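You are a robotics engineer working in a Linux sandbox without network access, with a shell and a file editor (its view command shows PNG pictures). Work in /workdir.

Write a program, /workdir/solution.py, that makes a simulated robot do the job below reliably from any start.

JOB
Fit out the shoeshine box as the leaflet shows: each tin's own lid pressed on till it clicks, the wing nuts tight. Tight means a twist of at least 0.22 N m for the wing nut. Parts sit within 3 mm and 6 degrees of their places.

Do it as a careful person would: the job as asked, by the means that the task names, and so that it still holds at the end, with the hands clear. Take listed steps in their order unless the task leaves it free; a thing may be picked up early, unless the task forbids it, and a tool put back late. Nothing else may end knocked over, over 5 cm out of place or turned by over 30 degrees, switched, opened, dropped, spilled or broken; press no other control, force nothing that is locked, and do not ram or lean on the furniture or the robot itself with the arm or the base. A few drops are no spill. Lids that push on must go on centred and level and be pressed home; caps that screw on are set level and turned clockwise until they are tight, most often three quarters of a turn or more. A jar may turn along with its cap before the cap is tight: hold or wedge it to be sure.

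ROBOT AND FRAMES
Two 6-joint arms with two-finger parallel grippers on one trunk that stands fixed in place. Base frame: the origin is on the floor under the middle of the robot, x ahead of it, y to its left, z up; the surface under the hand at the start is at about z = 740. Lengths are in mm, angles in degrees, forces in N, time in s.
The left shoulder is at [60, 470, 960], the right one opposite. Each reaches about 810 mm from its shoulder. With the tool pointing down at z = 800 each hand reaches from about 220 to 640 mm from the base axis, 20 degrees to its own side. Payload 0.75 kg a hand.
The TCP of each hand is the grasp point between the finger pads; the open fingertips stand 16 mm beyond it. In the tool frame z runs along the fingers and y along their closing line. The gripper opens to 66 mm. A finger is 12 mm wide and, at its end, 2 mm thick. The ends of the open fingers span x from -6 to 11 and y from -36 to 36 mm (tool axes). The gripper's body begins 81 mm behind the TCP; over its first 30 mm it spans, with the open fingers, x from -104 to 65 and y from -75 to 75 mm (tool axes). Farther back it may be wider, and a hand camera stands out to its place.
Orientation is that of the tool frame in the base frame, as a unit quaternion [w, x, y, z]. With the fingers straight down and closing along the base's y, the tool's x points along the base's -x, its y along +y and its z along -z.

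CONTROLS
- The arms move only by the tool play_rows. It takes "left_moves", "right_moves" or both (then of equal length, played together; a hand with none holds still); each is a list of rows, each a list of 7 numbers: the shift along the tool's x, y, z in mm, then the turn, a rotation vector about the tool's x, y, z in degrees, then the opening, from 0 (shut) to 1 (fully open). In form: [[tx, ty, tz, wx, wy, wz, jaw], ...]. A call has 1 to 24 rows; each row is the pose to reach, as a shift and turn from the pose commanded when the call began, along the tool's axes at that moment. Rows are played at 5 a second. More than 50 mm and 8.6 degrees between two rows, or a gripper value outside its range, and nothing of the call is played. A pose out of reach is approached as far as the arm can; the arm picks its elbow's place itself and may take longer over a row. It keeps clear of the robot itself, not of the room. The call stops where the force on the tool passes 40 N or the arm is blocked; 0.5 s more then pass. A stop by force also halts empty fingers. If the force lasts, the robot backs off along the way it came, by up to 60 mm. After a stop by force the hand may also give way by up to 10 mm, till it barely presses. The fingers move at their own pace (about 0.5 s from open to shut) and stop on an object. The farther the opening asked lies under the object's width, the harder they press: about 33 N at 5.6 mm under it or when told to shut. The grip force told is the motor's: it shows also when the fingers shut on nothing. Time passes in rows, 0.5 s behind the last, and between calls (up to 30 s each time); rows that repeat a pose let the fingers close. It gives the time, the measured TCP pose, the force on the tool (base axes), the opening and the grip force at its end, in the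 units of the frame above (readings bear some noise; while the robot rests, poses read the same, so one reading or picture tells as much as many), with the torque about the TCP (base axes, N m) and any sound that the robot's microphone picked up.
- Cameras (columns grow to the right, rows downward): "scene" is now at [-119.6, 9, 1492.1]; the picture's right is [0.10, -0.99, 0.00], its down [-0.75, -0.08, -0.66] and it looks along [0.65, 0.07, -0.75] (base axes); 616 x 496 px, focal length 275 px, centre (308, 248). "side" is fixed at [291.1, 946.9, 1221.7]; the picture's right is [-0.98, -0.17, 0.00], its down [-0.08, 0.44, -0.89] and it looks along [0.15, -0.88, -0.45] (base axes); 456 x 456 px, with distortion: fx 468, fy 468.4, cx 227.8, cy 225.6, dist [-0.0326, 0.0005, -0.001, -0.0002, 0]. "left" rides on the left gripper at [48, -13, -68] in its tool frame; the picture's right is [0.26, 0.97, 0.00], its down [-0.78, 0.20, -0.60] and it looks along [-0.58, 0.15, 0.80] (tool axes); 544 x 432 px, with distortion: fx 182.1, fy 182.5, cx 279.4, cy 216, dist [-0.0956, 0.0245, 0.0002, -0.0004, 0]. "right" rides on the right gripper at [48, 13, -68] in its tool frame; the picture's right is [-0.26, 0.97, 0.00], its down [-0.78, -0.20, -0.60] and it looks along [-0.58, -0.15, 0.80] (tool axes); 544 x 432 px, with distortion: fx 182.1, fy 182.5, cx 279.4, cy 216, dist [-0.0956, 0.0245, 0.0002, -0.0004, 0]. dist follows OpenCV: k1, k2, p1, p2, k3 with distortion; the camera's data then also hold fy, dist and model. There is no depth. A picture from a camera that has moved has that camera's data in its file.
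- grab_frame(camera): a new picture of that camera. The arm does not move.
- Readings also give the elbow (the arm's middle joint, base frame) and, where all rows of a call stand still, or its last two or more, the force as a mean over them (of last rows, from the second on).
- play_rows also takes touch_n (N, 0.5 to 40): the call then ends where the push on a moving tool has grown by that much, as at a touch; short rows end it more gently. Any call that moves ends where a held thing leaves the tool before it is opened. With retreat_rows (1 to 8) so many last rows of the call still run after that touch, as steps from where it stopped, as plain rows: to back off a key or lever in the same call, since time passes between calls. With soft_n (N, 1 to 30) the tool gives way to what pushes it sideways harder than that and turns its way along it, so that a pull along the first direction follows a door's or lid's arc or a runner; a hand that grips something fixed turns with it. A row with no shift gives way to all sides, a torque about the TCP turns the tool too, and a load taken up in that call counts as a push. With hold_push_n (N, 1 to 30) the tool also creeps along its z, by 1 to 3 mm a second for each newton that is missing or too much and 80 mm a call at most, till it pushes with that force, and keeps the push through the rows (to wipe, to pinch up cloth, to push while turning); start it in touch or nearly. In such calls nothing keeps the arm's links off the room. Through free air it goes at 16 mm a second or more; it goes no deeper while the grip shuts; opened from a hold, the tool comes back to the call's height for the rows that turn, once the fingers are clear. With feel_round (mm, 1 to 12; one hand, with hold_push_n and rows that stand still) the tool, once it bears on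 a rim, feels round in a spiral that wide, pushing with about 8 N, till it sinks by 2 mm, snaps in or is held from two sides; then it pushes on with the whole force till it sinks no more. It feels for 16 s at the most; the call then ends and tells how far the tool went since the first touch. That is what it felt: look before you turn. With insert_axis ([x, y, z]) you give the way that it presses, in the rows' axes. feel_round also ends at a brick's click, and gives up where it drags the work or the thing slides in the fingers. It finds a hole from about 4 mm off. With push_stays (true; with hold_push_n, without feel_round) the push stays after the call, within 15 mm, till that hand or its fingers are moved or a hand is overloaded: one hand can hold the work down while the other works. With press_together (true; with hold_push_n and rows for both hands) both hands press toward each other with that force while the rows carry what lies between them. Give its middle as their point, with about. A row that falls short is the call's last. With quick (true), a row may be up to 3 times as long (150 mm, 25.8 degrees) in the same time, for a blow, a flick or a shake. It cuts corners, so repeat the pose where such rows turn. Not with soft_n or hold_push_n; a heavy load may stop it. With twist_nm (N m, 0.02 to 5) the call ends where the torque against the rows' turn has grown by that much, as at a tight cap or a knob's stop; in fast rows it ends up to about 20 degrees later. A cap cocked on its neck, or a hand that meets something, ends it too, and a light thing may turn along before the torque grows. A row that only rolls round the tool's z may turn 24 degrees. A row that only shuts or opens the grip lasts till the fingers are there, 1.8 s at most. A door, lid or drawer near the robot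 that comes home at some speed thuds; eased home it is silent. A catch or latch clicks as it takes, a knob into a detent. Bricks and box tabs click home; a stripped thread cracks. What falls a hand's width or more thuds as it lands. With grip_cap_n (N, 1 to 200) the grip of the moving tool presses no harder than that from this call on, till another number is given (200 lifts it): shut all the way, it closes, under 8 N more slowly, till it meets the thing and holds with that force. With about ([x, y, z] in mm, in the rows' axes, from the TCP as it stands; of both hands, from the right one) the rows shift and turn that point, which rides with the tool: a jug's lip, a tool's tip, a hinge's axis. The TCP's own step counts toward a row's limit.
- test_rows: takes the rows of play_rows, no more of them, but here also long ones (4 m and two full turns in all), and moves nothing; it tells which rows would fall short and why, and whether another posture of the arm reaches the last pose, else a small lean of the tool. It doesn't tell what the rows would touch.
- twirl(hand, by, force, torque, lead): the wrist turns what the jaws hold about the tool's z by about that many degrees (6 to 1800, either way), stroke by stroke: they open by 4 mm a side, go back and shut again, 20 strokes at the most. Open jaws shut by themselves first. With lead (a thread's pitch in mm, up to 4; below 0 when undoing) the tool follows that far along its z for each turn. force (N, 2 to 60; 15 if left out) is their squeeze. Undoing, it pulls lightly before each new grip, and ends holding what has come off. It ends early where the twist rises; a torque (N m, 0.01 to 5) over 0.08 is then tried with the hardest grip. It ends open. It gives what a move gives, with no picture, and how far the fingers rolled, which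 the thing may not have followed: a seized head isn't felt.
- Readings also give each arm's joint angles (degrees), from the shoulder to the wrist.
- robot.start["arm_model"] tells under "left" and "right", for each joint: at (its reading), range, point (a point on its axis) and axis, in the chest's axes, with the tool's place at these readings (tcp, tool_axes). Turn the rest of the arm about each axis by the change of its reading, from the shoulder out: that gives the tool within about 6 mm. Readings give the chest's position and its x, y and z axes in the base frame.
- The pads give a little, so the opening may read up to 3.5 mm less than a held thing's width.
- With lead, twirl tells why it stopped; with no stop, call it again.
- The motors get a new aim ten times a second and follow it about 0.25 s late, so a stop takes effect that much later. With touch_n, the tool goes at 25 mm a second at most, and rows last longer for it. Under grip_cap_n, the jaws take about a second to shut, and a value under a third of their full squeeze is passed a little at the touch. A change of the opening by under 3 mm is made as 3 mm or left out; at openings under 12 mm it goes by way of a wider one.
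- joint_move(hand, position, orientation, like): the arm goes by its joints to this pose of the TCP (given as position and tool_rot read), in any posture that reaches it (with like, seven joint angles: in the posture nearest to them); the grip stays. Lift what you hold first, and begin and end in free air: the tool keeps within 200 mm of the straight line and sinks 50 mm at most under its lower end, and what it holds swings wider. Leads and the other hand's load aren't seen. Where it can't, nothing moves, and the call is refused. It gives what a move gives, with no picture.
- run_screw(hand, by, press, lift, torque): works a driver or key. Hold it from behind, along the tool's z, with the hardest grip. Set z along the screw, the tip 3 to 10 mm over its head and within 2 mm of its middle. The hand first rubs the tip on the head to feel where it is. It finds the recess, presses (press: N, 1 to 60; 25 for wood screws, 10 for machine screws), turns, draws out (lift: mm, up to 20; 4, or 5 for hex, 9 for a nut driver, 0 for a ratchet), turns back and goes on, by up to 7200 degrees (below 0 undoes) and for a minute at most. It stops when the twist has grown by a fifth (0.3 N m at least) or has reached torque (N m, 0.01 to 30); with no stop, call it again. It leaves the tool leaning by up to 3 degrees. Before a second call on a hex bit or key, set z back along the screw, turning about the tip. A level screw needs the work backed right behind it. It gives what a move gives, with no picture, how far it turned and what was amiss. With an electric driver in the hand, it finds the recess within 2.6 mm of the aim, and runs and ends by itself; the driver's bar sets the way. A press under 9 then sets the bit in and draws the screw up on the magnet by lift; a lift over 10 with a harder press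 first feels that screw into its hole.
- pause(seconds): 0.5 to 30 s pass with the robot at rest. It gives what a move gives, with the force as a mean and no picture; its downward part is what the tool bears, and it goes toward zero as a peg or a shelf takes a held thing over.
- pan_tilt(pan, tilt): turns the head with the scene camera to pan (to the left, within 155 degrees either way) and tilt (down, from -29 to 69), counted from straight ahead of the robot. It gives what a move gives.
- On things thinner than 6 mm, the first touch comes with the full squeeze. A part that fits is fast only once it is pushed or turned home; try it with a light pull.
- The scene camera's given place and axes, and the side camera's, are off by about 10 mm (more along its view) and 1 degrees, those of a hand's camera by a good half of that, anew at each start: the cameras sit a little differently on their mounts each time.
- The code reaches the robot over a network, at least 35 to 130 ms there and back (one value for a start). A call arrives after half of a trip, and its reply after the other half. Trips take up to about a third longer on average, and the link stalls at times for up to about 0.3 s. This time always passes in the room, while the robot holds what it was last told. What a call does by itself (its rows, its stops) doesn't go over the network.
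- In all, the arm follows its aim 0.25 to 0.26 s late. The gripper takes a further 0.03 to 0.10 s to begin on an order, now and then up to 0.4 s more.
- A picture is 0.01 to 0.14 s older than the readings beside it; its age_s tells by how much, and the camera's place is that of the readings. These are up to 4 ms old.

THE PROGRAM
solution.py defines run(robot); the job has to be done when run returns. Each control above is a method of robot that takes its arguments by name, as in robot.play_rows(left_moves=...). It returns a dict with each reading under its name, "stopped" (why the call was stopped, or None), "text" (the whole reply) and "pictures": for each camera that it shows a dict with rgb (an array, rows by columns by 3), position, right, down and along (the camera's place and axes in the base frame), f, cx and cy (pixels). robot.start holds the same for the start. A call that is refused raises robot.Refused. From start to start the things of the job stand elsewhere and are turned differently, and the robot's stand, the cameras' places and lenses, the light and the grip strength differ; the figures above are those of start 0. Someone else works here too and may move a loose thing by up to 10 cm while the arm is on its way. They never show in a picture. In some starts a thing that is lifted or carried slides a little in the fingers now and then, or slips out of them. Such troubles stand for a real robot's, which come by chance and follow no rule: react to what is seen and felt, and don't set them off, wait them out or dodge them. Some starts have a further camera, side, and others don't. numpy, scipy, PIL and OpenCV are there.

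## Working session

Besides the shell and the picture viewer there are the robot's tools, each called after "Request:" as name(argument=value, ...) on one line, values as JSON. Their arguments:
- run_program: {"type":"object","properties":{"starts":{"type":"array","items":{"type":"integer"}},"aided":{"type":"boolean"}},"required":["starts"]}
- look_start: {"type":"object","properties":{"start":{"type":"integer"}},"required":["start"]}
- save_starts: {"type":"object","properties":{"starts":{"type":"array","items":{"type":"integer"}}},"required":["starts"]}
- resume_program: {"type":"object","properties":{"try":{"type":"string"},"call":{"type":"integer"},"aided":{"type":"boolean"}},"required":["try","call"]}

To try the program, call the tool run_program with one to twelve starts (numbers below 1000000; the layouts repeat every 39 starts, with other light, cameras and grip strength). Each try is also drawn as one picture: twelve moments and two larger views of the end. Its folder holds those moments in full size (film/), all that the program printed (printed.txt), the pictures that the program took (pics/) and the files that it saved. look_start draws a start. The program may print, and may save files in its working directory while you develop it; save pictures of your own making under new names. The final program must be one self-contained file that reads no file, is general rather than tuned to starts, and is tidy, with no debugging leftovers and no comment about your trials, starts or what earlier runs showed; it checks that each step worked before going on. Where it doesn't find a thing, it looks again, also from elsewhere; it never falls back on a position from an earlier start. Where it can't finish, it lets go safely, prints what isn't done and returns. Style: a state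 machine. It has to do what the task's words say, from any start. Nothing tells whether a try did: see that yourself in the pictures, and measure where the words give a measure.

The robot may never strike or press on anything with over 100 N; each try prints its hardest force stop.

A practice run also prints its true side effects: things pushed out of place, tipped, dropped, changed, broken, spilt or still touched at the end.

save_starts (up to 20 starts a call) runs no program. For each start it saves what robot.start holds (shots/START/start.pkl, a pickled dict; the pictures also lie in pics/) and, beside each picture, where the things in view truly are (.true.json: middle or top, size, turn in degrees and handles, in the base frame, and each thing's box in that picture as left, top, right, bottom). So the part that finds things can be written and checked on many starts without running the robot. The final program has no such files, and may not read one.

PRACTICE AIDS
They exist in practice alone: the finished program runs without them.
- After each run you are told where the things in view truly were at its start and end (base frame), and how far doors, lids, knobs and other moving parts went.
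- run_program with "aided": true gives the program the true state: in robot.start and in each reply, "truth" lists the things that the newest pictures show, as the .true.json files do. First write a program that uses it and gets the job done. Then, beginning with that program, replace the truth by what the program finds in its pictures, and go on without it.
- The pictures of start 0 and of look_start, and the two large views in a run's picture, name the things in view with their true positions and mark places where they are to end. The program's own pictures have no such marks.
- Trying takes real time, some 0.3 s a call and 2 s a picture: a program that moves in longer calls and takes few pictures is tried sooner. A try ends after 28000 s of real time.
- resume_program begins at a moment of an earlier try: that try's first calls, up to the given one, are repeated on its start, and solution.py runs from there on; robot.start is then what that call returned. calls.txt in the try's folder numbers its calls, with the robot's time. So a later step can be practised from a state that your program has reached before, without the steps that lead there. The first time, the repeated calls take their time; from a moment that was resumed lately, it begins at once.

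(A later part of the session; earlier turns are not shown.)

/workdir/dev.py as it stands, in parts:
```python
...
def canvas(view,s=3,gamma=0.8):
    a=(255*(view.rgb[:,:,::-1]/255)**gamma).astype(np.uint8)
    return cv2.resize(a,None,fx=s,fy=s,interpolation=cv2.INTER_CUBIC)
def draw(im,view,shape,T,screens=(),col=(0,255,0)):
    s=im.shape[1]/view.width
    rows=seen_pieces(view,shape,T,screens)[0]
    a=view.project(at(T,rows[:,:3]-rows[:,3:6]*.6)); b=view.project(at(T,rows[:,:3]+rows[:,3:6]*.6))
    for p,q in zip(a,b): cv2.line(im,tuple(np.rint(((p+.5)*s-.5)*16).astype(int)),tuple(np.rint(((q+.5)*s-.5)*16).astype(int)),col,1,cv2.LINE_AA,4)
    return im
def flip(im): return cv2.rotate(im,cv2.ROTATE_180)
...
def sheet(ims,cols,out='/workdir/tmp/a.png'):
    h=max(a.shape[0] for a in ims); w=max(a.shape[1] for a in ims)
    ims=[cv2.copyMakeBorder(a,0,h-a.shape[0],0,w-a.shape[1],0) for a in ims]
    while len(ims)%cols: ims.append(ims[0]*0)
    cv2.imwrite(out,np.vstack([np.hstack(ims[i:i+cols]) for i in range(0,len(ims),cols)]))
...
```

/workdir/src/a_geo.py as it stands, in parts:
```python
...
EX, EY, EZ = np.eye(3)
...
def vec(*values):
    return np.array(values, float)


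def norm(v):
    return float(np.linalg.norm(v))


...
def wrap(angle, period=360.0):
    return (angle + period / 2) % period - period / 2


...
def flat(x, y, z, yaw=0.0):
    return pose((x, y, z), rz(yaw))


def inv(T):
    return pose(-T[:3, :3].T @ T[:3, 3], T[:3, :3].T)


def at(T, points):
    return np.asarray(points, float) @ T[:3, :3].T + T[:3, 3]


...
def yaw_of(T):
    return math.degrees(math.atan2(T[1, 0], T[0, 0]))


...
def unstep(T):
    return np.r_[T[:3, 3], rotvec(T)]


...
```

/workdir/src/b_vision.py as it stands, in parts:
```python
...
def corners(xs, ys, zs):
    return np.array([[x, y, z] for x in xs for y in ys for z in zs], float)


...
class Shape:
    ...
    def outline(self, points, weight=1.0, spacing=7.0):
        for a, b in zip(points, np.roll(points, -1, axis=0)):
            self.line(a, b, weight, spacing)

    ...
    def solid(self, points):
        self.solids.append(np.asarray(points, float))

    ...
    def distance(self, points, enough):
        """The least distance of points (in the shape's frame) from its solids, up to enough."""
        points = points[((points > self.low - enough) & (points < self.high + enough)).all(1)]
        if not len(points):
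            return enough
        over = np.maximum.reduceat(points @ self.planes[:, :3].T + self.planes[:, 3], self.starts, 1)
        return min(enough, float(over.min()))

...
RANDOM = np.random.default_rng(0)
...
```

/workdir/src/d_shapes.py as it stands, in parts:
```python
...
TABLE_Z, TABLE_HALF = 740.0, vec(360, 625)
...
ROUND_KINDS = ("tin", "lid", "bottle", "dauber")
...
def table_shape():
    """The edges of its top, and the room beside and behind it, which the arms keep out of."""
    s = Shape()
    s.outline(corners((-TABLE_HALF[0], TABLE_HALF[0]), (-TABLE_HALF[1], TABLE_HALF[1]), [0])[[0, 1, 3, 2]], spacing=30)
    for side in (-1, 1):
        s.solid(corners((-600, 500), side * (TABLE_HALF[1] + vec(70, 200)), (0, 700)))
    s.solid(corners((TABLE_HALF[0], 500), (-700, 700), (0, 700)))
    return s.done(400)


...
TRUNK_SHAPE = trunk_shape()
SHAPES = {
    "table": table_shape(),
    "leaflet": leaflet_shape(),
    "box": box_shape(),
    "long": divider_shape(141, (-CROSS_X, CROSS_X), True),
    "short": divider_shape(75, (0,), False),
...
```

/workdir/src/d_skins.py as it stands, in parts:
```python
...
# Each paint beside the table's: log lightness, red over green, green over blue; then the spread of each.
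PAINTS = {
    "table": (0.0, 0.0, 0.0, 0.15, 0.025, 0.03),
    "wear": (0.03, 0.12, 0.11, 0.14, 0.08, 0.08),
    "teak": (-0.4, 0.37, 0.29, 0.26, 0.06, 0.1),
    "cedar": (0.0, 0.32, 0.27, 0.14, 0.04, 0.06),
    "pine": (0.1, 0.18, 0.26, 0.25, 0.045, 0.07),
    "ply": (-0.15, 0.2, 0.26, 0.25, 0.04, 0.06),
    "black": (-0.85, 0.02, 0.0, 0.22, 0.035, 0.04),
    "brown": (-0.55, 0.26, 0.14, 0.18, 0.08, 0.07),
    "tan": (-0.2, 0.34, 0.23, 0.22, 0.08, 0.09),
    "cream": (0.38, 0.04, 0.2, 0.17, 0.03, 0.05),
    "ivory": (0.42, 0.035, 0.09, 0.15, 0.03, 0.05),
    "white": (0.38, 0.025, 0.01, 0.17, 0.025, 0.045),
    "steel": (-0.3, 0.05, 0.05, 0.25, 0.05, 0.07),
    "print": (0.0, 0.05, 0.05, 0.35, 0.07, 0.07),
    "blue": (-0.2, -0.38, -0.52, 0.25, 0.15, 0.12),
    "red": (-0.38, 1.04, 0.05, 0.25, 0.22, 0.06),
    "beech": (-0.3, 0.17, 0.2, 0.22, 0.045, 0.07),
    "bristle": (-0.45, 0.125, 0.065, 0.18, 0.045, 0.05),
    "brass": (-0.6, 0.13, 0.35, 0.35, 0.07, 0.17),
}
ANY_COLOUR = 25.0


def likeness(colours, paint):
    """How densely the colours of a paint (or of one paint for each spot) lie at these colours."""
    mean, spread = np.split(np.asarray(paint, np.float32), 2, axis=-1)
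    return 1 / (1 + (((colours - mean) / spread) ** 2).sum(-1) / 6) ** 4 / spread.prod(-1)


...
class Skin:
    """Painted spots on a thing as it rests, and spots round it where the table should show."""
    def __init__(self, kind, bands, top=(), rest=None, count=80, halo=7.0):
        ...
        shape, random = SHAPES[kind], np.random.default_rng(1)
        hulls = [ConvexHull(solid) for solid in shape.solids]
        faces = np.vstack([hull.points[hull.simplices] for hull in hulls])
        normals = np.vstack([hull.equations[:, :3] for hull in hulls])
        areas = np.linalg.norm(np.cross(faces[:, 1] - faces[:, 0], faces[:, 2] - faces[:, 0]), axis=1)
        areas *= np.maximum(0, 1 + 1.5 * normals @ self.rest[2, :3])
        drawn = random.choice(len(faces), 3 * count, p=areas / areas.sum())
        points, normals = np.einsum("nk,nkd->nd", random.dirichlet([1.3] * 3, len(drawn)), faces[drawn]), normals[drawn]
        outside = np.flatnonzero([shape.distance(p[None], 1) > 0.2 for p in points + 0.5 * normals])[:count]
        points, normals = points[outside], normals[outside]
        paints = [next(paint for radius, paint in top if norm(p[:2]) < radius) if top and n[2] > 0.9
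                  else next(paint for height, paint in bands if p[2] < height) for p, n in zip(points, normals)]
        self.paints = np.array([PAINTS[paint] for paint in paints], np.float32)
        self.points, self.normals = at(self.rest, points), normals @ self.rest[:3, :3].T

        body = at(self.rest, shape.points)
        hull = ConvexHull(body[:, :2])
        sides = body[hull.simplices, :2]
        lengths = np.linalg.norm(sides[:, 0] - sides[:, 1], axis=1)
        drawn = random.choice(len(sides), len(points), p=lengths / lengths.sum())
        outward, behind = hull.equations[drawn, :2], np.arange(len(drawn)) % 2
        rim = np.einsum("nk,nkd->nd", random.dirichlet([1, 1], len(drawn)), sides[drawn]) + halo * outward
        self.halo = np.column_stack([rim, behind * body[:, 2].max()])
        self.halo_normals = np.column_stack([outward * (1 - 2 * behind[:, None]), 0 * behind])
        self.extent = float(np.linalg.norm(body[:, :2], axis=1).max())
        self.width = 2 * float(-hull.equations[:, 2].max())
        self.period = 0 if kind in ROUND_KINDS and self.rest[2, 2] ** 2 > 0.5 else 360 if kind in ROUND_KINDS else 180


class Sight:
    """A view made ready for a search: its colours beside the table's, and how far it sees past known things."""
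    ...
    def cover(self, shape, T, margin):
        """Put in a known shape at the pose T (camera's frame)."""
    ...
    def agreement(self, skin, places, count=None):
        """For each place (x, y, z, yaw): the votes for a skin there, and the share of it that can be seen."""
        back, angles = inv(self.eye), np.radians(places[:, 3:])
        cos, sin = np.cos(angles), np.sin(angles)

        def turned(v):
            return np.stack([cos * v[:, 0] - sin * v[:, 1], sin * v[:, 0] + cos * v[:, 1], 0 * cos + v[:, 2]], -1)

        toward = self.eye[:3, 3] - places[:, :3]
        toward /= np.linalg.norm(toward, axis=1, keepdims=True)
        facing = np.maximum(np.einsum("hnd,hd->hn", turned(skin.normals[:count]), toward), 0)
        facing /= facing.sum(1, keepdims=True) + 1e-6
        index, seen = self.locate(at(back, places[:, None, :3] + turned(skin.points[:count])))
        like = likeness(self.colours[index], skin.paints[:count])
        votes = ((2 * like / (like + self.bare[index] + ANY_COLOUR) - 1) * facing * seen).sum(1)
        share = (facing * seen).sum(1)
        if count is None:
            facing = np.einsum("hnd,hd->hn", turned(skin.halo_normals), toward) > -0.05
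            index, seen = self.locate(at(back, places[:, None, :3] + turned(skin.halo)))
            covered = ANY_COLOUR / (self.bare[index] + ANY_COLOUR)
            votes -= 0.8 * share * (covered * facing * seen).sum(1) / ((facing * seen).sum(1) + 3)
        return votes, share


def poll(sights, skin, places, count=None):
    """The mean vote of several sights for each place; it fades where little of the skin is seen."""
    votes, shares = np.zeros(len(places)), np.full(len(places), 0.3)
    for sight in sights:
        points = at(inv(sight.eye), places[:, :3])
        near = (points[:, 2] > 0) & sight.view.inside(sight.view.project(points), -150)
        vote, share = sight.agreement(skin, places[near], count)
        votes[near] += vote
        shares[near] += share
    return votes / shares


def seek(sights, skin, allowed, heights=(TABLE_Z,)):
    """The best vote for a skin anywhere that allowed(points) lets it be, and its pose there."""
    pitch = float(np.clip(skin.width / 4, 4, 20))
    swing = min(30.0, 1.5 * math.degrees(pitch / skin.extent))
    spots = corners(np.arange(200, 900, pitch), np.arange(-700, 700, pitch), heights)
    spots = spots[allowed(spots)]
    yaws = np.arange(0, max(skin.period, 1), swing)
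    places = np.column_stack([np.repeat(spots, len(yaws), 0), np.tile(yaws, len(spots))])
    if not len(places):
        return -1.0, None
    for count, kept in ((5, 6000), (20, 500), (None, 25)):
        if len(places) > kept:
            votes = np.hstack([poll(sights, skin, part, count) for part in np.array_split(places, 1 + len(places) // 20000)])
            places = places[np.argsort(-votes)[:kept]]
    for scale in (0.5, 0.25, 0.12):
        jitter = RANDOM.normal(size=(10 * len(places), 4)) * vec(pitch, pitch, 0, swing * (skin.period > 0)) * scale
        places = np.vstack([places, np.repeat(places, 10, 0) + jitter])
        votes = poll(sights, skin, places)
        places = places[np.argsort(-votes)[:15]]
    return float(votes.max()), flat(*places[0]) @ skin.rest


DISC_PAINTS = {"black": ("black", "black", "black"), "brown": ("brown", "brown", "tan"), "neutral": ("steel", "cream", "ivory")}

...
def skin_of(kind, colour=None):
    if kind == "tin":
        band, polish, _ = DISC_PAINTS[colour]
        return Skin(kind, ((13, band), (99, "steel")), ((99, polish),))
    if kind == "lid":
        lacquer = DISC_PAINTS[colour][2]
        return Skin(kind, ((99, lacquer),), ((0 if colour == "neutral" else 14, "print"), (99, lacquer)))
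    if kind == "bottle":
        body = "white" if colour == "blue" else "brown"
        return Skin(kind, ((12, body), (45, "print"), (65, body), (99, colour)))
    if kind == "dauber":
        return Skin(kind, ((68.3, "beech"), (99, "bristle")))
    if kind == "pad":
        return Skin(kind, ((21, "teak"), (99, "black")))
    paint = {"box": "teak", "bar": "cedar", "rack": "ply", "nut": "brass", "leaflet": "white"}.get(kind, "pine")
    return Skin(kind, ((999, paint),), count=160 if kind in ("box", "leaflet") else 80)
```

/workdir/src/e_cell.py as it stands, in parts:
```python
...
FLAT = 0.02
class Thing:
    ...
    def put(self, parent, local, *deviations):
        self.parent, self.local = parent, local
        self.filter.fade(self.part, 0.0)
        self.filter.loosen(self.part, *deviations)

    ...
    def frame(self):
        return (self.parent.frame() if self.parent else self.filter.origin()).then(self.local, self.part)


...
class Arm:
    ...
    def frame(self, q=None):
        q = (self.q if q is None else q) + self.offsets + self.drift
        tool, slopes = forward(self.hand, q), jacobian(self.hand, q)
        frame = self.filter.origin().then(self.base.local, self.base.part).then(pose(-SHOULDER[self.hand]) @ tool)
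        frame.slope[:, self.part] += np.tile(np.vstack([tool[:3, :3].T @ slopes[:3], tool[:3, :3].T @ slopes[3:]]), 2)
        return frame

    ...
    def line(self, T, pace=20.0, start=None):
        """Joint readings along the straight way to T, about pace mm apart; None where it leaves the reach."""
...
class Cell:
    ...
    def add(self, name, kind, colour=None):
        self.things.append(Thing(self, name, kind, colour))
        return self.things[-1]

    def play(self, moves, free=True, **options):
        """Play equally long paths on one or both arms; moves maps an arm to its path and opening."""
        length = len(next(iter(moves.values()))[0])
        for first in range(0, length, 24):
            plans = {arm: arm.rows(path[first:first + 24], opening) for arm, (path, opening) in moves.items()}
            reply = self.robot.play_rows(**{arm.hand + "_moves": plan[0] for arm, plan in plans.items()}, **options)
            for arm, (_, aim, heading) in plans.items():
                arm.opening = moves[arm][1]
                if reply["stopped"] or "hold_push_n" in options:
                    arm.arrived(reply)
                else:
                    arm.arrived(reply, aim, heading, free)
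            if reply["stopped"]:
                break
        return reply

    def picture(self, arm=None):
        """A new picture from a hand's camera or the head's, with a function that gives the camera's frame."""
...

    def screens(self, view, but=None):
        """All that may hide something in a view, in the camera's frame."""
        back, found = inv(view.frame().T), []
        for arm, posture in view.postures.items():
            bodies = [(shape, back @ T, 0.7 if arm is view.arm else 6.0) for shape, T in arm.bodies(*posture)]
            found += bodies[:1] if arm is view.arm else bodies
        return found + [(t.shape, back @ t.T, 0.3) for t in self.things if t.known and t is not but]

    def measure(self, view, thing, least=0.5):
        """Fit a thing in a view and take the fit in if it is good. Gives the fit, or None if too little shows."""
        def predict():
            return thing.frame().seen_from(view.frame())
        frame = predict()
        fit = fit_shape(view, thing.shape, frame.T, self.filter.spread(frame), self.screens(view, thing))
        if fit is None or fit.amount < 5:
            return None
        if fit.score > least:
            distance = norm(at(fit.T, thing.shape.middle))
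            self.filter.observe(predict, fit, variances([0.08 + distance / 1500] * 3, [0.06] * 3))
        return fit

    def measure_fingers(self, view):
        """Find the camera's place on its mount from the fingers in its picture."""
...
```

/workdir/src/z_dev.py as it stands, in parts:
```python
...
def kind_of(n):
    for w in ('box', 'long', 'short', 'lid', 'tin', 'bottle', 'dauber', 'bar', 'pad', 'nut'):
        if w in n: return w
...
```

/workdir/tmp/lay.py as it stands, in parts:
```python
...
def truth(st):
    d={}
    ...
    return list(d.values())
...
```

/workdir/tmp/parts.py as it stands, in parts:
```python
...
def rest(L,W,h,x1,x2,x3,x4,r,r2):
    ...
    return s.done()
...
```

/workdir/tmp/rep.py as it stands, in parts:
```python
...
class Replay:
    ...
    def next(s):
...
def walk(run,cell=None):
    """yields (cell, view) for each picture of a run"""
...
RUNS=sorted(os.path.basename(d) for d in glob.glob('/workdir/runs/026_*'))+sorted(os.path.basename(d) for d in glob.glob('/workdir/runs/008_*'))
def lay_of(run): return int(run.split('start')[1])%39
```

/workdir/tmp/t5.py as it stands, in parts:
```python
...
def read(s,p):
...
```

```bash
cd /workdir && ./py - <<'E'
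s=open('src/d_skins.py').read()
a=s.index('PAINTS = {'); b=s.index('def likeness')
s=s[:a]+'''PAINTS = {
    "table": (0.0, 0.0, 0.0, 0.16, 0.022, 0.026),
    "wear": (0.03, 0.12, 0.11, 0.13, 0.08, 0.08),
    "teak": (-0.43, 0.38, 0.34, 0.28, 0.055, 0.1),
    "cedar": (-0.02, 0.34, 0.31, 0.13, 0.04, 0.06),
    "pine": (0.08, 0.19, 0.29, 0.27, 0.05, 0.08),
    "ply": (-0.15, 0.22, 0.29, 0.24, 0.035, 0.055),
    "black": (-0.85, 0.04, 0.03, 0.22, 0.03, 0.035),
    "lacquer": (-0.6, 0.04, 0.02, 0.22, 0.025, 0.03),
    "brown": (-0.58, 0.3, 0.17, 0.18, 0.08, 0.08),
    "tan": (-0.23, 0.36, 0.26, 0.2, 0.1, 0.11),
    "cream": (0.38, 0.045, 0.24, 0.13, 0.035, 0.055),
    "ivory": (0.4, 0.04, 0.11, 0.14, 0.028, 0.055),
    "white": (0.36, 0.04, 0.03, 0.15, 0.025, 0.04),
    "steel": (-0.3, 0.07, 0.09, 0.25, 0.05, 0.08),
    "blue": (-0.22, -0.33, -0.46, 0.22, 0.14, 0.12),
    "red": (-0.42, 1.0, 0.07, 0.25, 0.24, 0.05),
    "beech": (-0.29, 0.18, 0.22, 0.22, 0.045, 0.07),
    "bristle": (-0.48, 0.145, 0.1, 0.17, 0.04, 0.04),
    "brass": (-0.6, 0.14, 0.35, 0.35, 0.06, 0.16),
}
ANY_COLOUR = 10.0


'''+s[b:]
s=s.replace('''        outside = np.flatnonzero([shape.distance(p[None], 1) > 0.2 for p in points + 0.5 * normals])[:count]
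        points, normals = points[outside], normals[outside]
''','').replace('''        self.paints = np.array([PAINTS[paint] for paint in paints], np.float32)
        self.points, self.normals = at(self.rest, points), normals @ self.rest[:3, :3].T
''','''        kept = [k for k, p in enumerate(points + 0.5 * normals) if paints[k] and shape.distance(p[None], 1) > 0.2][:count]
        self.paints = np.array([PAINTS[paints[k]] for k in kept], np.float32)
        self.points, self.normals = at(self.rest, points[kept]), normals[kept] @ self.rest[:3, :3].T
''').replace("random.choice(len(sides), len(points)","random.choice(len(sides), 48").replace('("black", "black", "black")','("black", "black", "lacquer")').replace('"print"','None').replace('''        return Skin(kind, ((99, lacquer),), ((0 if''','''        return Skin(kind, ((99, None),), ((0 if''')
open('src/d_skins.py','w').write(s)
s=open('src/d_shapes.py').read()
s=s.replace('''    s.outline(corners((-TABLE_HALF[0], TABLE_HALF[0]), (-TABLE_HALF[1], TABLE_HALF[1]), [0])[[0, 1, 3, 2]], spacing=30)
''','''    top = corners((-TABLE_HALF[0], TABLE_HALF[0]), (-TABLE_HALF[1], TABLE_HALF[1]), [0])
    s.outline(top[[0, 1, 3, 2]], spacing=30)
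    s.line(top[0] - 30 * EZ, top[1] - 30 * EZ, spacing=30)
    s.solid(np.vstack([top - 25 * EZ, top - 30 * EZ]))
''')
open('src/d_shapes.py','w').write(s)
s=open('src/e_cell.py').read()
s=s.replace('''        return found + [(t.shape, back @ t.T, 0.3) for t in self.things if t.known and t is not but]''','''        found.append((TRUNK_SHAPE, back, 3.0))
        return found + [(t.shape, back @ t.T, 0.3) for t in self.things if t.known and t not in but]''').replace("def screens(self, view, but=None)","def screens(self, view, but=())").replace("self.screens(view, thing))","self.screens(view, [thing]))")
open('src/e_cell.py','w').write(s)
E
cat > src/g_find.py <<'E'


# ---------------------------------------------------------------- keeping track of the things

SURVEY = (((310, 420, 1000), -5, 5, 0), ((470, 370, 1000), -10, 30, 0),
          ((420, 170, 1000), -40, 25, 35), ((330, 90, 960), -55, 12, -15))
LANDMARKS = ("leaflet", "box", "bar")
RACK_SLOTS = [flat(0, y, 6) for y in (42, 0, -42)]
LEAST_VOTE = {"leaflet": -0.1, "nut": 0.1}


class Finder:
    """Looks for things by their colours, and makes sure of them by their edges."""

    def __init__(self, cell):
        self.cell, self.table = cell, cell.add("table", "table")

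    def room_for(self, thing, near=None):
        """A test of where a thing may stand: on the table, in no other thing, and close to near if given."""
        others = [t for t in self.cell.things if t.known and t not in (thing, self.table) and not t.parent
                  and {t.kind, thing.kind} != {"pad", "rest"}]

        def allowed(spots):
            on = at(inv(self.table.T), spots)
            free = (abs(on[:, 1]) < TABLE_HALF[1]) & (on[:, 0] > -TABLE_HALF[0]) & (on[:, 0] < 190)
            for other in others:
                on = at(inv(other.T), spots)[:, :2]
                free &= ((on < other.shape.low[:2]) | (on > other.shape.high[:2])).any(1)
            return free if near is None else free & (np.linalg.norm(spots[:, :2] - near[:2], axis=1) < 170)
        return allowed

    def edge_score(self, thing, T, views, deviations):
        """How well a thing at about T would lie on the edges in some views. Nothing is taken in."""
        thing.put(None, T, *deviations)
        fits = [fit for fit in (self.cell.measure(view, thing, least=2) for view in views) if fit]
        thing.local = None
        return sum(fit.score * min(fit.amount, 80) for fit in fits) / (sum(min(fit.amount, 80) for fit in fits) + 3)

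    def candidates(self, thing, sights, near):
        """Poses where a thing may be, with their votes."""
        skin, rack = skin_of(thing.kind, thing.colour), self.cell.first("rack")
        if thing.kind in ("long", "short") and rack.known:
            dividers = [t for t in self.cell.things if t.kind in ("long", "short") and t.known]
            slots = [rack.T @ slot for slot in RACK_SLOTS]
            slots = [T for T in slots if all(norm((T - t.T)[:3, 3]) > 20 for t in dividers)]
            return [(poll(sights, skin, np.r_[T[:3, 3], yaw_of(T)][None])[0], T) for T in slots]
        vote, T = seek(sights, skin, self.room_for(thing, near), [TABLE_Z + 5 * (thing.kind == "pad")])
        return [] if T is None else [(vote, T @ flat(0, 0, 0, yaw)) for yaw in (0, 180)[:1 + (thing.kind == "box")]]

    def find(self, things, sights, near=None):
        """Of things that may be taken for one another, find the likeliest. Gives that one, or None."""
        views, rated = [sight.view for sight in sights], []
        for thing in things:
            doubt = self.doubt(thing, len(views) == 1 and thing.kind in LANDMARKS)
            for vote, T in self.candidates(thing, sights, near):
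                score = self.edge_score(thing, T, views, doubt)
                DEBUG.append((thing.name, vote, score, T))
                if vote > LEAST_VOTE.get(thing.kind, 0.15) and score > 0.45:
                    rated.append((vote + 2 * score, thing, T, doubt))
        if not rated:
            return None
        _, thing, T, doubt = max(rated, key=lambda entry: entry[0])
        thing.put(None, T, *doubt)
        for view in sorted(views, key=lambda view: norm((view.frame().T - T)[:3, 3])):
            self.cell.measure(view, thing)
        for sight in sights:
            sight.cover(thing.shape, inv(sight.eye) @ thing.T, 2.5)
        return thing

    @staticmethod
    def doubt(thing, wide=False):
        """How far a thing may be from where its colours put it."""
        if thing.kind == "pad":
            return 6, 6, 5, 14, 5, 4
        shift, yaw = (20, 3) if wide else (3, 15) if thing.kind == "nut" else (3, 2)
        return shift, shift, FLAT, FLAT, FLAT, FLAT if thing.kind in ROUND_KINDS else yaw

    def sights(self, views):
        sights = [Sight(view, self.cell.screens(view)) for view in views]
        return [sight for sight in sights if sight.usable]

    def find_all(self, things, views, near=None):
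        """Look for those things that are not known, in this order; a tin and its lid are told apart together."""
        sights = self.sights(views) if not all(thing.known for thing in things) else []
        for thing in things if sights else []:
            while not thing.known:
                alike = [t for t in things if not t.known and
                         (t is thing or {t.kind, thing.kind} == {"tin", "lid"} and t.colour == thing.colour)]
                if not self.find(alike, sights, near):
                    break

    def find_landmarks(self, view):
        self.table.put(None, flat(620, 0, TABLE_Z), 50, 40, FLAT, FLAT, FLAT, 1.5)
        self.cell.measure(view, self.table)
        self.find_all([self.cell.first(kind) for kind in LANDMARKS], [view])

    def calibrate(self, view):
        """Learn an arm's errors and its camera's place from the fingers and the large things in its picture."""
        self.cell.measure_fingers(view)
        for thing in [self.cell.first(kind) for kind in ("box", "bar", "leaflet", "table")]:
            if thing.known:
                self.cell.measure(view, thing, 0.62)


DEBUG = []
E
./py - <<'E'
s=open('/workdir/src/e_cell.py').read()
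s=s.replace('''    def play(self, moves''','''    def first(self, kind):
        return next(thing for thing in self.things if thing.kind == kind)

    def play(self, moves''')
open('/workdir/src/e_cell.py','w').write(s)
E
cat > tmp/t6.py <<'E'
from rep import *
ORDER=[('leaflet',None),('box',None),('bar',None),('pad',None),('rest',None),('rack',None),('long',None),('short',None),('short',None),('bottle','blue'),('bottle','red')]+[(k,c) for c in ('black','brown','neutral') for k in ('tin','lid')]+[('dauber',None)]*2+[('nut',None)]*2
def errs(run,k,c,T):
    ts=[t for t in truth(lay_of(run)) if kind_of(t['name'])==k and (c is None or c in t['name'])]
    if k=='box' and abs(wrap(ts[0]['yaw']-yaw_of(T)))>5: return 999
    return min(norm(at(T,(SHAPES[k].middle))[:2]-t['centre'][:2]) for t in ts) if ts else -1
def survey(run,only=False):
    V=[]
    for cell,v in walk(run):
        if not V:
            F=Finder(cell); th=[cell.add(k+(c or '')[:3],k,c) for k,c in ORDER]; F.find_landmarks(v)
        elif only: break
        else: F.calibrate(v)
        V.append(v)
    F.find_all(th,V); return cell,F,V,th
if __name__=='__main__':
  for run in RUNS[int(sys.argv[1]):int(sys.argv[2])]:
    t0=time.time(); DEBUG.clear(); cell,F,V,th=survey(run,run<'020')
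    out=[]
    for t in th:
        d=[e for e in DEBUG if e[0]==t.name]
        e=errs(run,t.kind,t.colour,t.T) if t.known else None
        if t.known: d=[min(d,key=lambda e:norm((e[3]-t.T)[:3,3])+abs(wrap(yaw_of(e[3])-yaw_of(t.T))))]+([d[0] if d[0][2]<d[1][2] else d[1]] if t.kind=='box' else [])
        out.append('%s %s%s'%(t.name,','.join('%.0f/%.0f'%(100*x[1],100*x[2]) for x in d),' MISSING' if e is None else '' if e<0 else '(%.0f)'%e if e<30 else ' WRONG'))
    print(run,lay_of(run),'%.0fs'%(time.time()-t0),' '.join(out),flush=True)
    im=canvas(V[0],2,1)
    for t in th:
        if t.known: draw(im,V[0],t.shape,inv(V[0].frame().T)@t.T)
    cv2.imwrite(f'tmp/det_{run}.png',im[270:720,100:1130])
E
./py tmp/t6.py 0 4 > tmp/o1 2>&1 & ./py tmp/t6.py 12 18 > tmp/o2 2>&1; wait; cat tmp/o1 tmp/o2
```

```text
026_start100 22 22s leaflet 28/60 box 41/78,41/71(2) bar 68/91(3) pad 65/79(3) rest 79/86 rack 56/64 long 47/84(3) short 25/85(3) short 30/81(3) bottleblu 31/67(2) bottlered 46/73(1) tinbla 72/71(2) lidbla 74/83(3) tinbro 65/76(3) lidbro 68/73(3) tinneu 74/64(4) lidneu 66/46 WRONG dauber 81/75(3) dauber 63/74(5) nut 39/33,38/20 MISSING nut 39/33,38/20 MISSING
026_start101 23 52s leaflet 19/69 box 54/76,54/71(2) bar 65/91(3) pad 42/86(3) rest 73/91 rack 52/33 MISSING long 25/71 WRONG short 66/66 WRONG short 69/57 WRONG bottleblu 26/66(2) bottlered 32/71(1) tinbla 76/71(2) lidbla 76/71(1) tinbro 73/76(2) lidbro 57/73(3) tinneu -10/62,-10/62 MISSING lidneu 22/64(2) dauber 68/84(3) dauber 62/83(3) nut 34/42,33/44 MISSING nut 34/42,33/44 MISSING
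026_start103 25 54s leaflet 25/53 box 48/78,48/72(2) bar 64/91(1) pad 39/87(3) rest 67/84 rack 58/64 long 51/84(2) short 31/85(3) short 36/80(3) bottleblu 45/67(2) bottlered 47/75(4) tinbla 67/74(3) lidbla 64/74(2) tinbro 66/75(2) lidbro 60/35,60/34 MISSING tinneu 83/68(1) lidneu 75/63(2) dauber 80/78(3) dauber 66/82(3) nut 46/41,43/48 MISSING nut 43/48
026_start81 3 20s leaflet 34/51 box 45/84,45/75(5) bar 69/91(5) pad 60/72(2) rest 82/91 rack 58/66 long 53/85(3) short 52/85(2) short 29/89(3) bottleblu 49/70(8) bottlered 19/74(5) tinbla 54/73(9) lidbla 59/60,17/41 MISSING tinbro 70/75(9) lidbro 59/38,59/34 MISSING tinneu 84/67(8) lidneu 77/63(8) dauber 74/84(4) dauber 40/47 WRONG nut 50/65 nut 50/65,47/26 MISSING
008_start40 1 16s leaflet 18/50 box 44/74,44/68(7) bar 62/91(7) pad 32/63(7) rest 49/78 rack 60/66 long 24/67(7) short 40/63(7) short 24/62(7) bottleblu 38/61(9) bottlered 38/63(8) tinbla 65/59(8) lidbla 59/70(8) tinbro 61/68(9) lidbro 61/69(8) tinneu 63/61,0/0 MISSING lidneu 72/60 WRONG dauber 67/63(9) dauber 65/52(12) nut 49/0,49/0 MISSING nut 49/0,49/0 MISSING
008_start41 2 10s leaflet 14/63 box 50/54,50/53(16) bar 66/80(15) pad 24/67(4) rest 47/69 rack 65/70 long 18/73(10) short 47/61(7) short 40/63(8) bottleblu 36/59(29) bottlered 27/58(23) tinbla 59/56(26) lidbla 67/56 WRONG tinbro 58/58 WRONG lidbro 56/61 WRONG tinneu 67/53(24) lidneu 71/62 WRONG dauber 66/61(6) dauber 45/55(6) nut 45/21,45/18 MISSING nut 45/21,45/18 MISSING
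008_start42 3 10s leaflet 20/51 box 49/81,49/73(14) bar 69/92(16) pad 63/83(11) rest 63/83 rack 64/74 long 43/80(11) short 51/72(11) short 33/73(11) bottleblu 43/66(17) bottlered 22/71(11) tinbla 60/71(19) lidbla 60/60,51/26 MISSING tinbro 58/68(20) lidbro 58/70(17) tinneu 73/63(19) lidneu 69/67(20) dauber 66/65(10) dauber 48/62(13) nut 54/29,54/30 MISSING nut 54/29,54/30 MISSING
008_start43 4 15s leaflet 8/42,20/42 MISSING box 45/77,45/71(9) bar 63/92(9) pad 50/76(8) rest 61/84 rack 58/73 long 30/74(9) short 51/64(9) short 35/68(8) bottleblu 20/67(7) bottlered 30/68(6) tinbla 66/71(10) lidbla 62/71(10) tinbro 65/70(9) lidbro 60/69(8) tinneu 71/67(10) lidneu 69/64(10) dauber 67/66(8) dauber 59/70(8) nut 53/42,53/63 MISSING nut 53/63
008_start44 5 9s leaflet 20/65 box 49/77,49/70(11) bar 68/91(8) pad 64/75(8) rest 69/91 rack 68/73 long 35/74(10) short 40/70(9) short 43/64(10) bottleblu 41/66(10) bottlered 42/69(10) tinbla 64/66(10) lidbla 65/73(10) tinbro 70/70(9) lidbro 61/71(9) tinneu 72/60(10) lidneu 63/61(9) dauber 69/66(9) dauber 48/50 WRONG nut 59/61 nut 56/53
008_start45 6 10s leaflet 18/49 box 54/82,54/73(8) bar 65/88(9) pad 53/80(11) rest 69/92 rack 63/51 long 11/80,-13/38,-27/42 MISSING short 28/66(7) short 37/54 WRONG bottleblu 43/63(7) bottlered 19/68(9) tinbla 70/70(6) lidbla 63/69(6) tinbro 66/69(6) lidbro 52/68,49/40 MISSING tinneu 70/57(5) lidneu 66/63(7) dauber 67/76(9) dauber 66/70(8) nut 55/37,55/38 MISSING nut 55/37,55/38 MISSING
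```

```bash
cd /workdir && cat > tmp/t7.py <<'E'
from t6 import *
run=sys.argv[1]; cell,F,V,th=survey(run,run<'020'); ims=[]
print(F.table.T[:3,3],unstep(cell.head.local))
for v in V[:int(sys.argv[2])]:
    im=canvas(v,1.5 if v.arm else 2,1); b=inv(v.frame().T)
    for t in th+[F.table]:
        if t.known: draw(im,v,t.shape,b@t.T,cell.screens(v,[t]))
        else:
            for e in DEBUG:
                if e[0]==t.name: draw(im,v,t.shape,b@e[3],(),(255,0,255))
    ims.append(flip(im)[160:] if v.arm else im[230:718,200:1016])
sheet(ims,2)
E
./py tmp/t7.py 026_start81 6
```

```text
[577.58  53.58 740.  ] [ 2.37 -7.43 -5.41 -0.08 -0.5   0.26]
```

View /workdir/tmp/a.png

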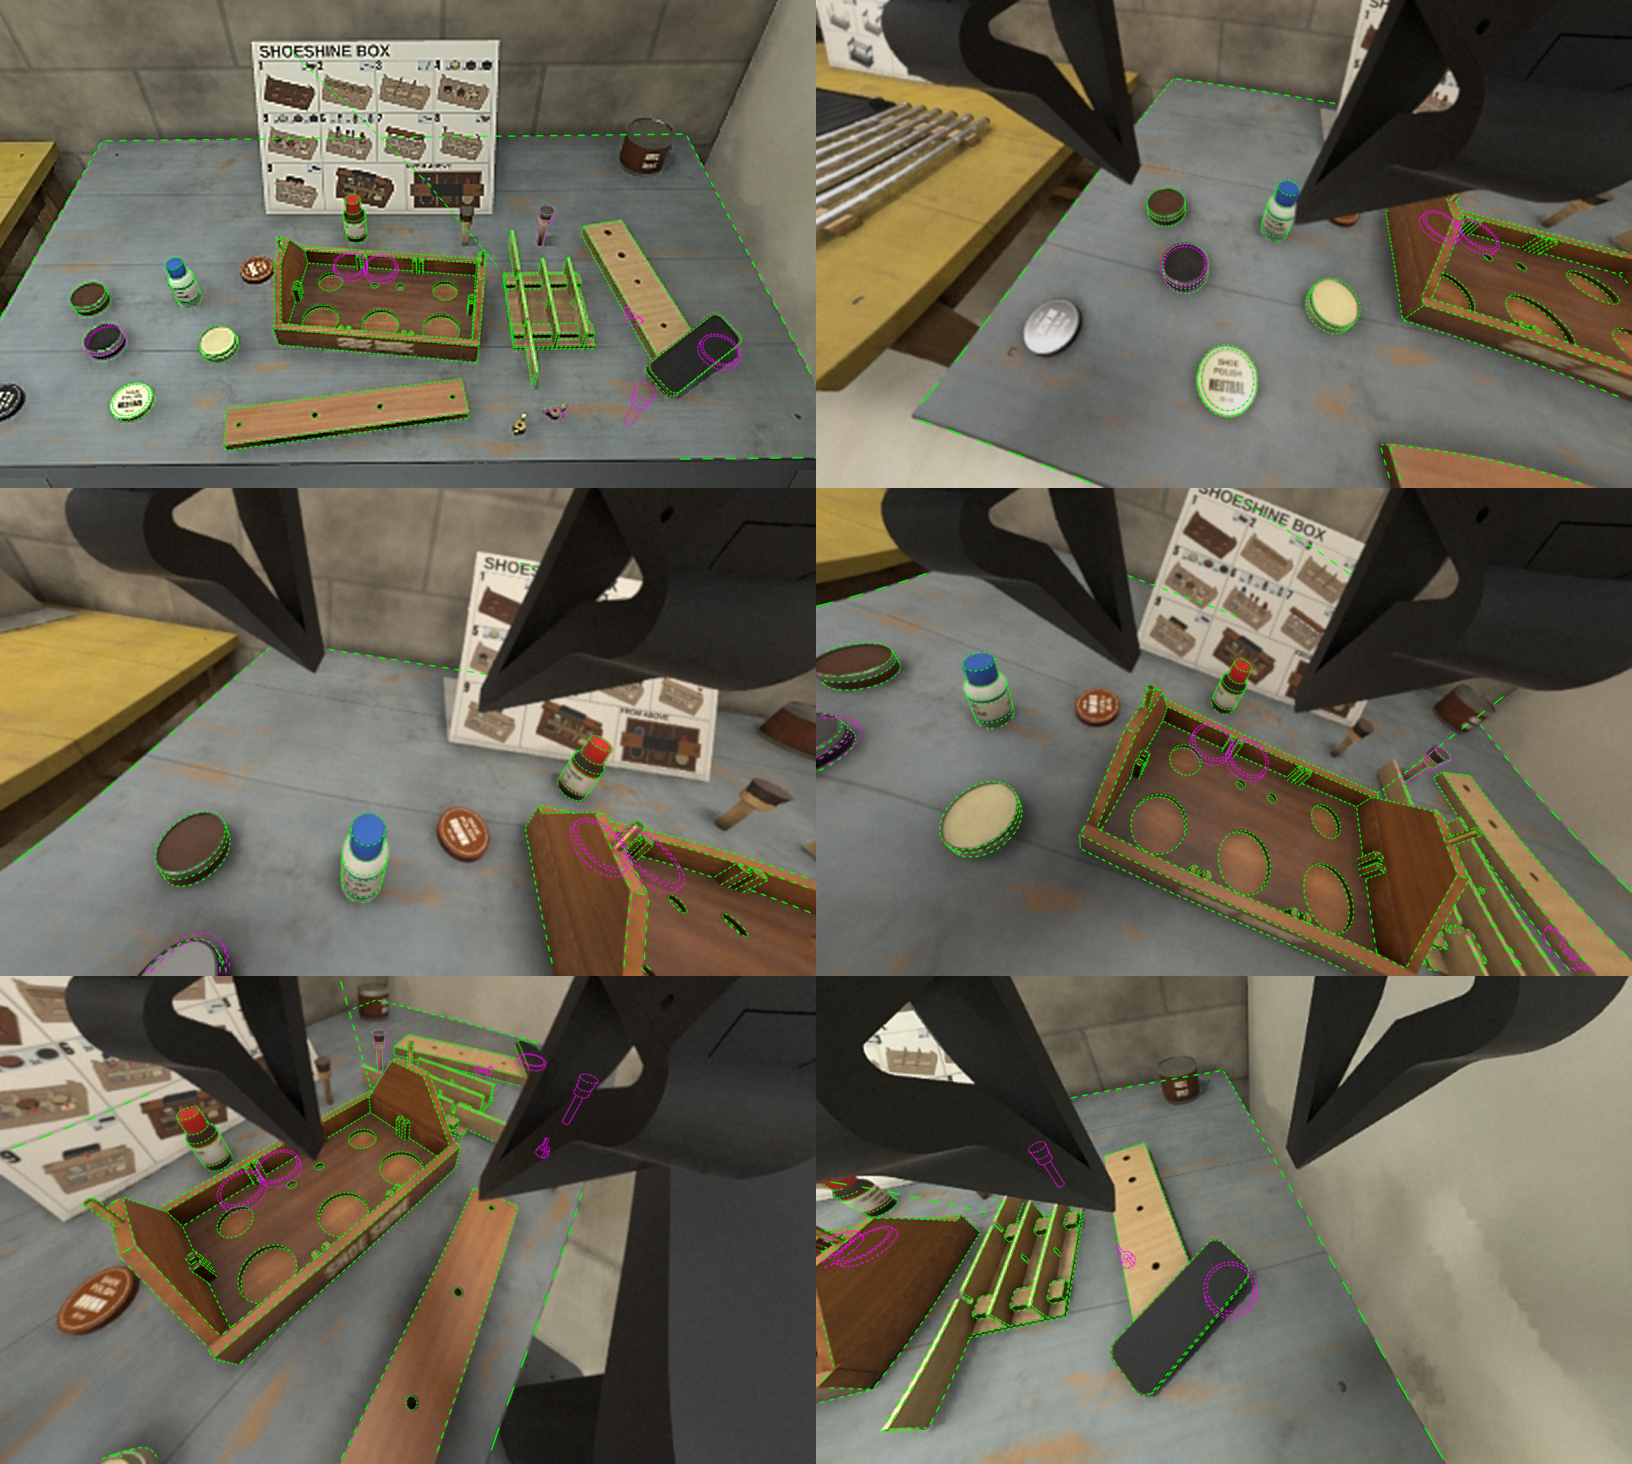

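```bash
cd /workdir && ./py - <<'E'
s=open('src/d_skins.py').read()
a=s.index('def seek('); b=s.index('DISC_PAINTS =')
s=s[:a]+'''def seek(sights, skin, allowed, heights=(TABLE_Z,), count=3):
    """The best few poses for a skin, with their votes, wherever allowed(points) lets it be."""
    pitch = float(np.clip(skin.width / 4, 4.5, 20))
    swing = min(30.0, 1.5 * math.degrees(pitch / skin.extent))
    spots = corners(np.arange(200, 900, pitch), np.arange(-700, 700, pitch), heights)
    spots = spots[allowed(spots)]
    yaws = np.arange(-skin.turns / 2, skin.turns / 2 + 1e-3, swing)
    places = np.column_stack([np.repeat(spots, len(yaws), 0), np.tile(yaws, len(spots))]).astype(np.float32)
    for used, kept in ((4, 8000), (16, 600), (None, 200)):
        if len(places):
            parts = np.array_split(places, 1 + len(places) // 20000)
            places = places[np.argsort(-np.hstack([poll(sights, skin, part, used) for part in parts]))[:kept]]
    found = []
    while len(places) and len(found) < count:
        close = np.linalg.norm(places[:, :2] - places[0, :2], axis=1) < 4 * pitch
        close &= abs(wrap(places[:, 3] - places[0, 3], max(skin.turns, 180))) < 3 * swing
        group, places = places[close][:6], places[~close]
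        for scale in (0.5, 0.25, 0.12):
            jitter = RANDOM.normal(size=(60, 4)) * vec(pitch, pitch, 0, min(swing, skin.turns)) * scale
            group = np.vstack([group, np.resize(group, jitter.shape) + jitter])
            votes = poll(sights, skin, group)
            group = group[np.argsort(-votes)[:6]]
        found.append((float(votes.max()), flat(*group[0]) @ skin.rest))
    return [entry for entry in found if entry[0] > max(vote for vote, _ in found) - 0.25]


'''+s[b:]
s=s.replace('''        self.period = 0 if kind in ROUND_KINDS and self.rest[2, 2] ** 2 > 0.5 else 360 if kind in ROUND_KINDS else 180
''','''        self.turns = 40 if kind == "leaflet" else 180 if kind not in ROUND_KINDS else 360 * (self.rest[2, 2] ** 2 < 0.5)
''').replace("np.full(len(places), 0.3)","np.full(len(places), 0.4)").replace('''        if count is None:
            facing''','''        if count is None and skin.turns != 40:
            facing''')
open('src/d_skins.py','w').write(s)
s=open('src/g_find.py').read()
s=s.replace('''                free &= ((on < other.shape.low[:2]) | (on > other.shape.high[:2])).any(1)
''','''                if other.kind in ROUND_KINDS:
                    free &= np.linalg.norm(on, axis=1) > other.shape.high[0] + margin
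                else:
                    free &= ((on < other.shape.low[:2] - margin) | (on > other.shape.high[:2] + margin)).any(1)
''').replace('''
        def allowed(spots):''','''        margin = 0.4 * skin_of(thing.kind, thing.colour).width

        def allowed(spots):''').replace('''        return sum(fit.score * min(fit.amount, 80) for fit in fits) / (sum(min(fit.amount, 80) for fit in fits) + 3)''','''        amounts = [min(fit.amount, 80) for fit in fits]
        return (sum(fit.score * amount for fit, amount in zip(fits, amounts)) + 0.55 * 20) / (sum(amounts) + 20)''')
s=s.replace('''        vote, T = seek(sights, skin, self.room_for(thing, near), [TABLE_Z + 5 * (thing.kind == "pad")])
        return [] if T is None else [(vote, T @ flat(0, 0, 0, yaw)) for yaw in (0, 180)[:1 + (thing.kind == "box")]]
''','''        found = seek(sights, skin, self.room_for(thing, near), [TABLE_Z + 5 * (thing.kind == "pad")])
        return [(vote, T @ flat(0, 0, 0, yaw)) for vote, T in found for yaw in (0, 180)[:1 + (thing.kind == "box")]]
''').replace('LEAST_VOTE = {"leaflet": -0.1, "nut": 0.1}','LEAST_VOTE = {"leaflet": 0.0, "long": 0.0, "short": 0.0, "bottle": 0.05}').replace("score > 0.45","score > (0.3 if thing.kind == 'nut' else 0.5)")
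open('src/g_find.py','w').write(s)
s=open('tmp/t6.py').read()
s=s.replace('''        if t.known: d=[min''','''        rest=[x for x in d if t.known and norm((x[3]-t.T)[:3,3])>30 and all(not u.known or norm((x[3]-u.T)[:2,3])>25 for u in th)]
        if t.known: d=sorted(rest,key=lambda x:-x[1]-2*x[2])[:1][::-1] and [min(d,key=lambda e:norm((e[3]-t.T)[:3,3])+abs(wrap(yaw_of(e[3])-yaw_of(t.T))))]+sorted(rest,key=lambda x:-x[1]-2*x[2])[:1] or [min''').replace("'(%.0f)'%e if e<30","'' if e<15 else '(%.0f)'%e if e<30")
open('tmp/t6.py','w').write(s)
E
./py tmp/t6.py 0 6 > tmp/o1 2>&1 & ./py tmp/t6.py 6 12 > tmp/o2 2>&1; wait; cat tmp/o1 tmp/o2
```

```text
026_start100 22 17s leaflet 29/75,34/74 box 42/76,31/46 bar 63/86,51/86 pad 65/80 rest 77/86,58/69 rack 54/64 long 39/83 short 28/84 short 31/79 bottleblu 31/67 bottlered 45/72 tinbla 69/70 lidbla 71/80 tinbro 62/74 lidbro 66/72 tinneu 72/65 lidneu 25/56,33/19 dauber 79/73 dauber 60/72 nut 35/77,28/40 nut 34/41,28/40
026_start101 23 16s leaflet 32/68,32/68 box 49/74,31/47 bar 60/86,49/86 pad 36/81,14/67 rest 68/90 rack 51/66 long 24/84 short 34/83 short 22/85 bottleblu 25/66 bottlered 32/72 tinbla 76/72 lidbla 74/71 tinbro 70/76 lidbro 56/73 tinneu -10/63,-10/63 MISSING lidneu 21/64,7/55 dauber 68/83 dauber 61/81 nut 30/80,41/33 nut 38/33,41/33
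026_start103 25 17s leaflet 27/74,27/74 box 43/75,43/70 bar 60/86,51/86 pad 34/83 rest 64/83 rack 58/64 long 51/84 short 31/84 short 37/79 bottleblu 44/67 bottlered 45/73 tinbla 65/72 lidbla 62/72 tinbro 65/74 lidbro 28/70,12/45 tinneu 82/68 lidneu 72/63 dauber 79/76 dauber 65/78 nut 34/82,24/50 nut 28/49,24/50
026_start81 3 17s leaflet 29/71,30/70 box 41/81,20/81 bar 63/87,47/87 pad 64/77 rest 80/90,70/77 rack 56/66 long 52/84 short 51/84 short 28/87 bottleblu 48/69 bottlered 19/73 tinbla 52/71 lidbla 57/60,6/61,-17/28 MISSING tinbro 68/74 lidbro 44/66 tinneu 82/66 lidneu 74/64 dauber 72/82 dauber 63/83 nut 30/74,29/39 nut 46/64,29/39
026_start84 6 16s leaflet 29/73,34/74 box 46/79,34/79 bar 59/88,50/88 pad 46/81 rest 80/86,58/52 rack 63/64 long 38/82 short 48/74 short 25/78 bottleblu 46/67 bottlered 19/69 tinbla 72/71 lidbla 61/70,38/19 tinbro 68/68 lidbro 54/68 tinneu 75/63 lidneu 49/67,53/21 dauber 72/69 dauber 63/72 nut 23/51,27/39 nut 31/73,27/39
026_start89 11 16s leaflet 25/72,30/72 box 43/76,43/76 bar 62/86,46/86 pad 48/84 rest 76/85,60/70 rack 59/63 long 43/82 short 44/83 short 40/84 bottleblu 41/68 bottlered 29/72 tinbla 52/72 lidbla 42/73 tinbro 71/76 lidbro 48/71 tinneu 80/66 lidneu 82/69,62/25 dauber 77/75 dauber 73/74 nut 40/76,43/50 nut 45/59,43/50
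026_start90 12 18s leaflet 29/70,26/71 box 48/71,28/45 bar 62/85,55/85 pad 34/85 rest 59/84,51/71 rack 67/60 long 49/82 short 43/78 short 31/82 bottleblu 28/66 bottlered 40/72 tinbla 59/65 lidbla 38/71,38/46 tinbro 48/72 lidbro 9/59,2/64,2/65 MISSING tinneu 79/64 lidneu 78/66,62/24 dauber 73/74 dauber 63/73 nut 40/80,36/51 nut 51/64,36/51
026_start91 13 18s leaflet 21/73,23/72 box 37/76,37/70 bar 62/86,52/86 pad 61/78 rest 77/89,72/74 rack 55/63 long 35/83 short 18/83 short 24/78 bottleblu 14/70 bottlered 32/72 tinbla 77/66 lidbla 45/69 tinbro 69/71 lidbro 59/68,34/44 tinneu 79/71 lidneu 70/67 dauber 75/80 dauber 66/77 nut 37/77,27/58 nut 49/71,27/58
026_start93 15 17s leaflet 26/70,30/69 box 48/76,48/76 bar 63/86,53/86 pad 64/83 rest 72/86,48/69 rack 61/60 long 29/83 short 35/80 short 18/82 bottleblu 41/71 bottlered 29/71 tinbla 75/72 lidbla 55/69 tinbro 69/77 lidbro 30/68 tinneu 85/72 lidneu 75/68 dauber 67/81 dauber 61/79 nut 32/75 nut 54/47
026_start96 18 21s leaflet 25/52,25/52 box 38/57,22/57 bar 59/77,51/76 pad 17/65,-7/51 rest 69/87,52/71 rack 56/58 long 43/81 short 32/78 short 23/79 bottleblu 29/63 bottlered 25/67 tinbla 62/63 lidbla 42/65,21/33 tinbro 47/64,23/53 lidbro 29/50,6/57,27/47,6/57,8/55 MISSING tinneu 72/61 lidneu 67/64 dauber 52/73,35/46 dauber 52/72,35/46 nut 26/48,24/36 nut 20/44,24/36
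026_start98 20 17s leaflet 29/72,29/72 box 45/76,33/57 bar 61/87,52/87 pad 48/86 rest 77/88 rack 61/63 long 47/82 short 44/81 short 32/81 bottleblu 28/66 bottlered 43/70 tinbla 69/65 lidbla 33/67,29/36 tinbro 68/69 lidbro 65/67 tinneu 83/61 lidneu 73/61,63/24 dauber 56/77 dauber 66/70 nut 40/74,40/38 nut 35/70,40/38
026_start99 21 17s leaflet 36/72,36/72 box 43/73,32/46 bar 62/87,52/87 pad 51/81,28/49 rest 82/86,60/70 rack 62/58 long 47/77 short 53/77 short 25/78 bottleblu 39/68 bottlered 28/74 tinbla 63/69 lidbla 53/71 tinbro 63/75 lidbro 64/70 tinneu 81/64 lidneu 81/68,58/21 dauber 80/79 dauber 72/74 nut 39/70,39/47 nut 33/65,39/47
```

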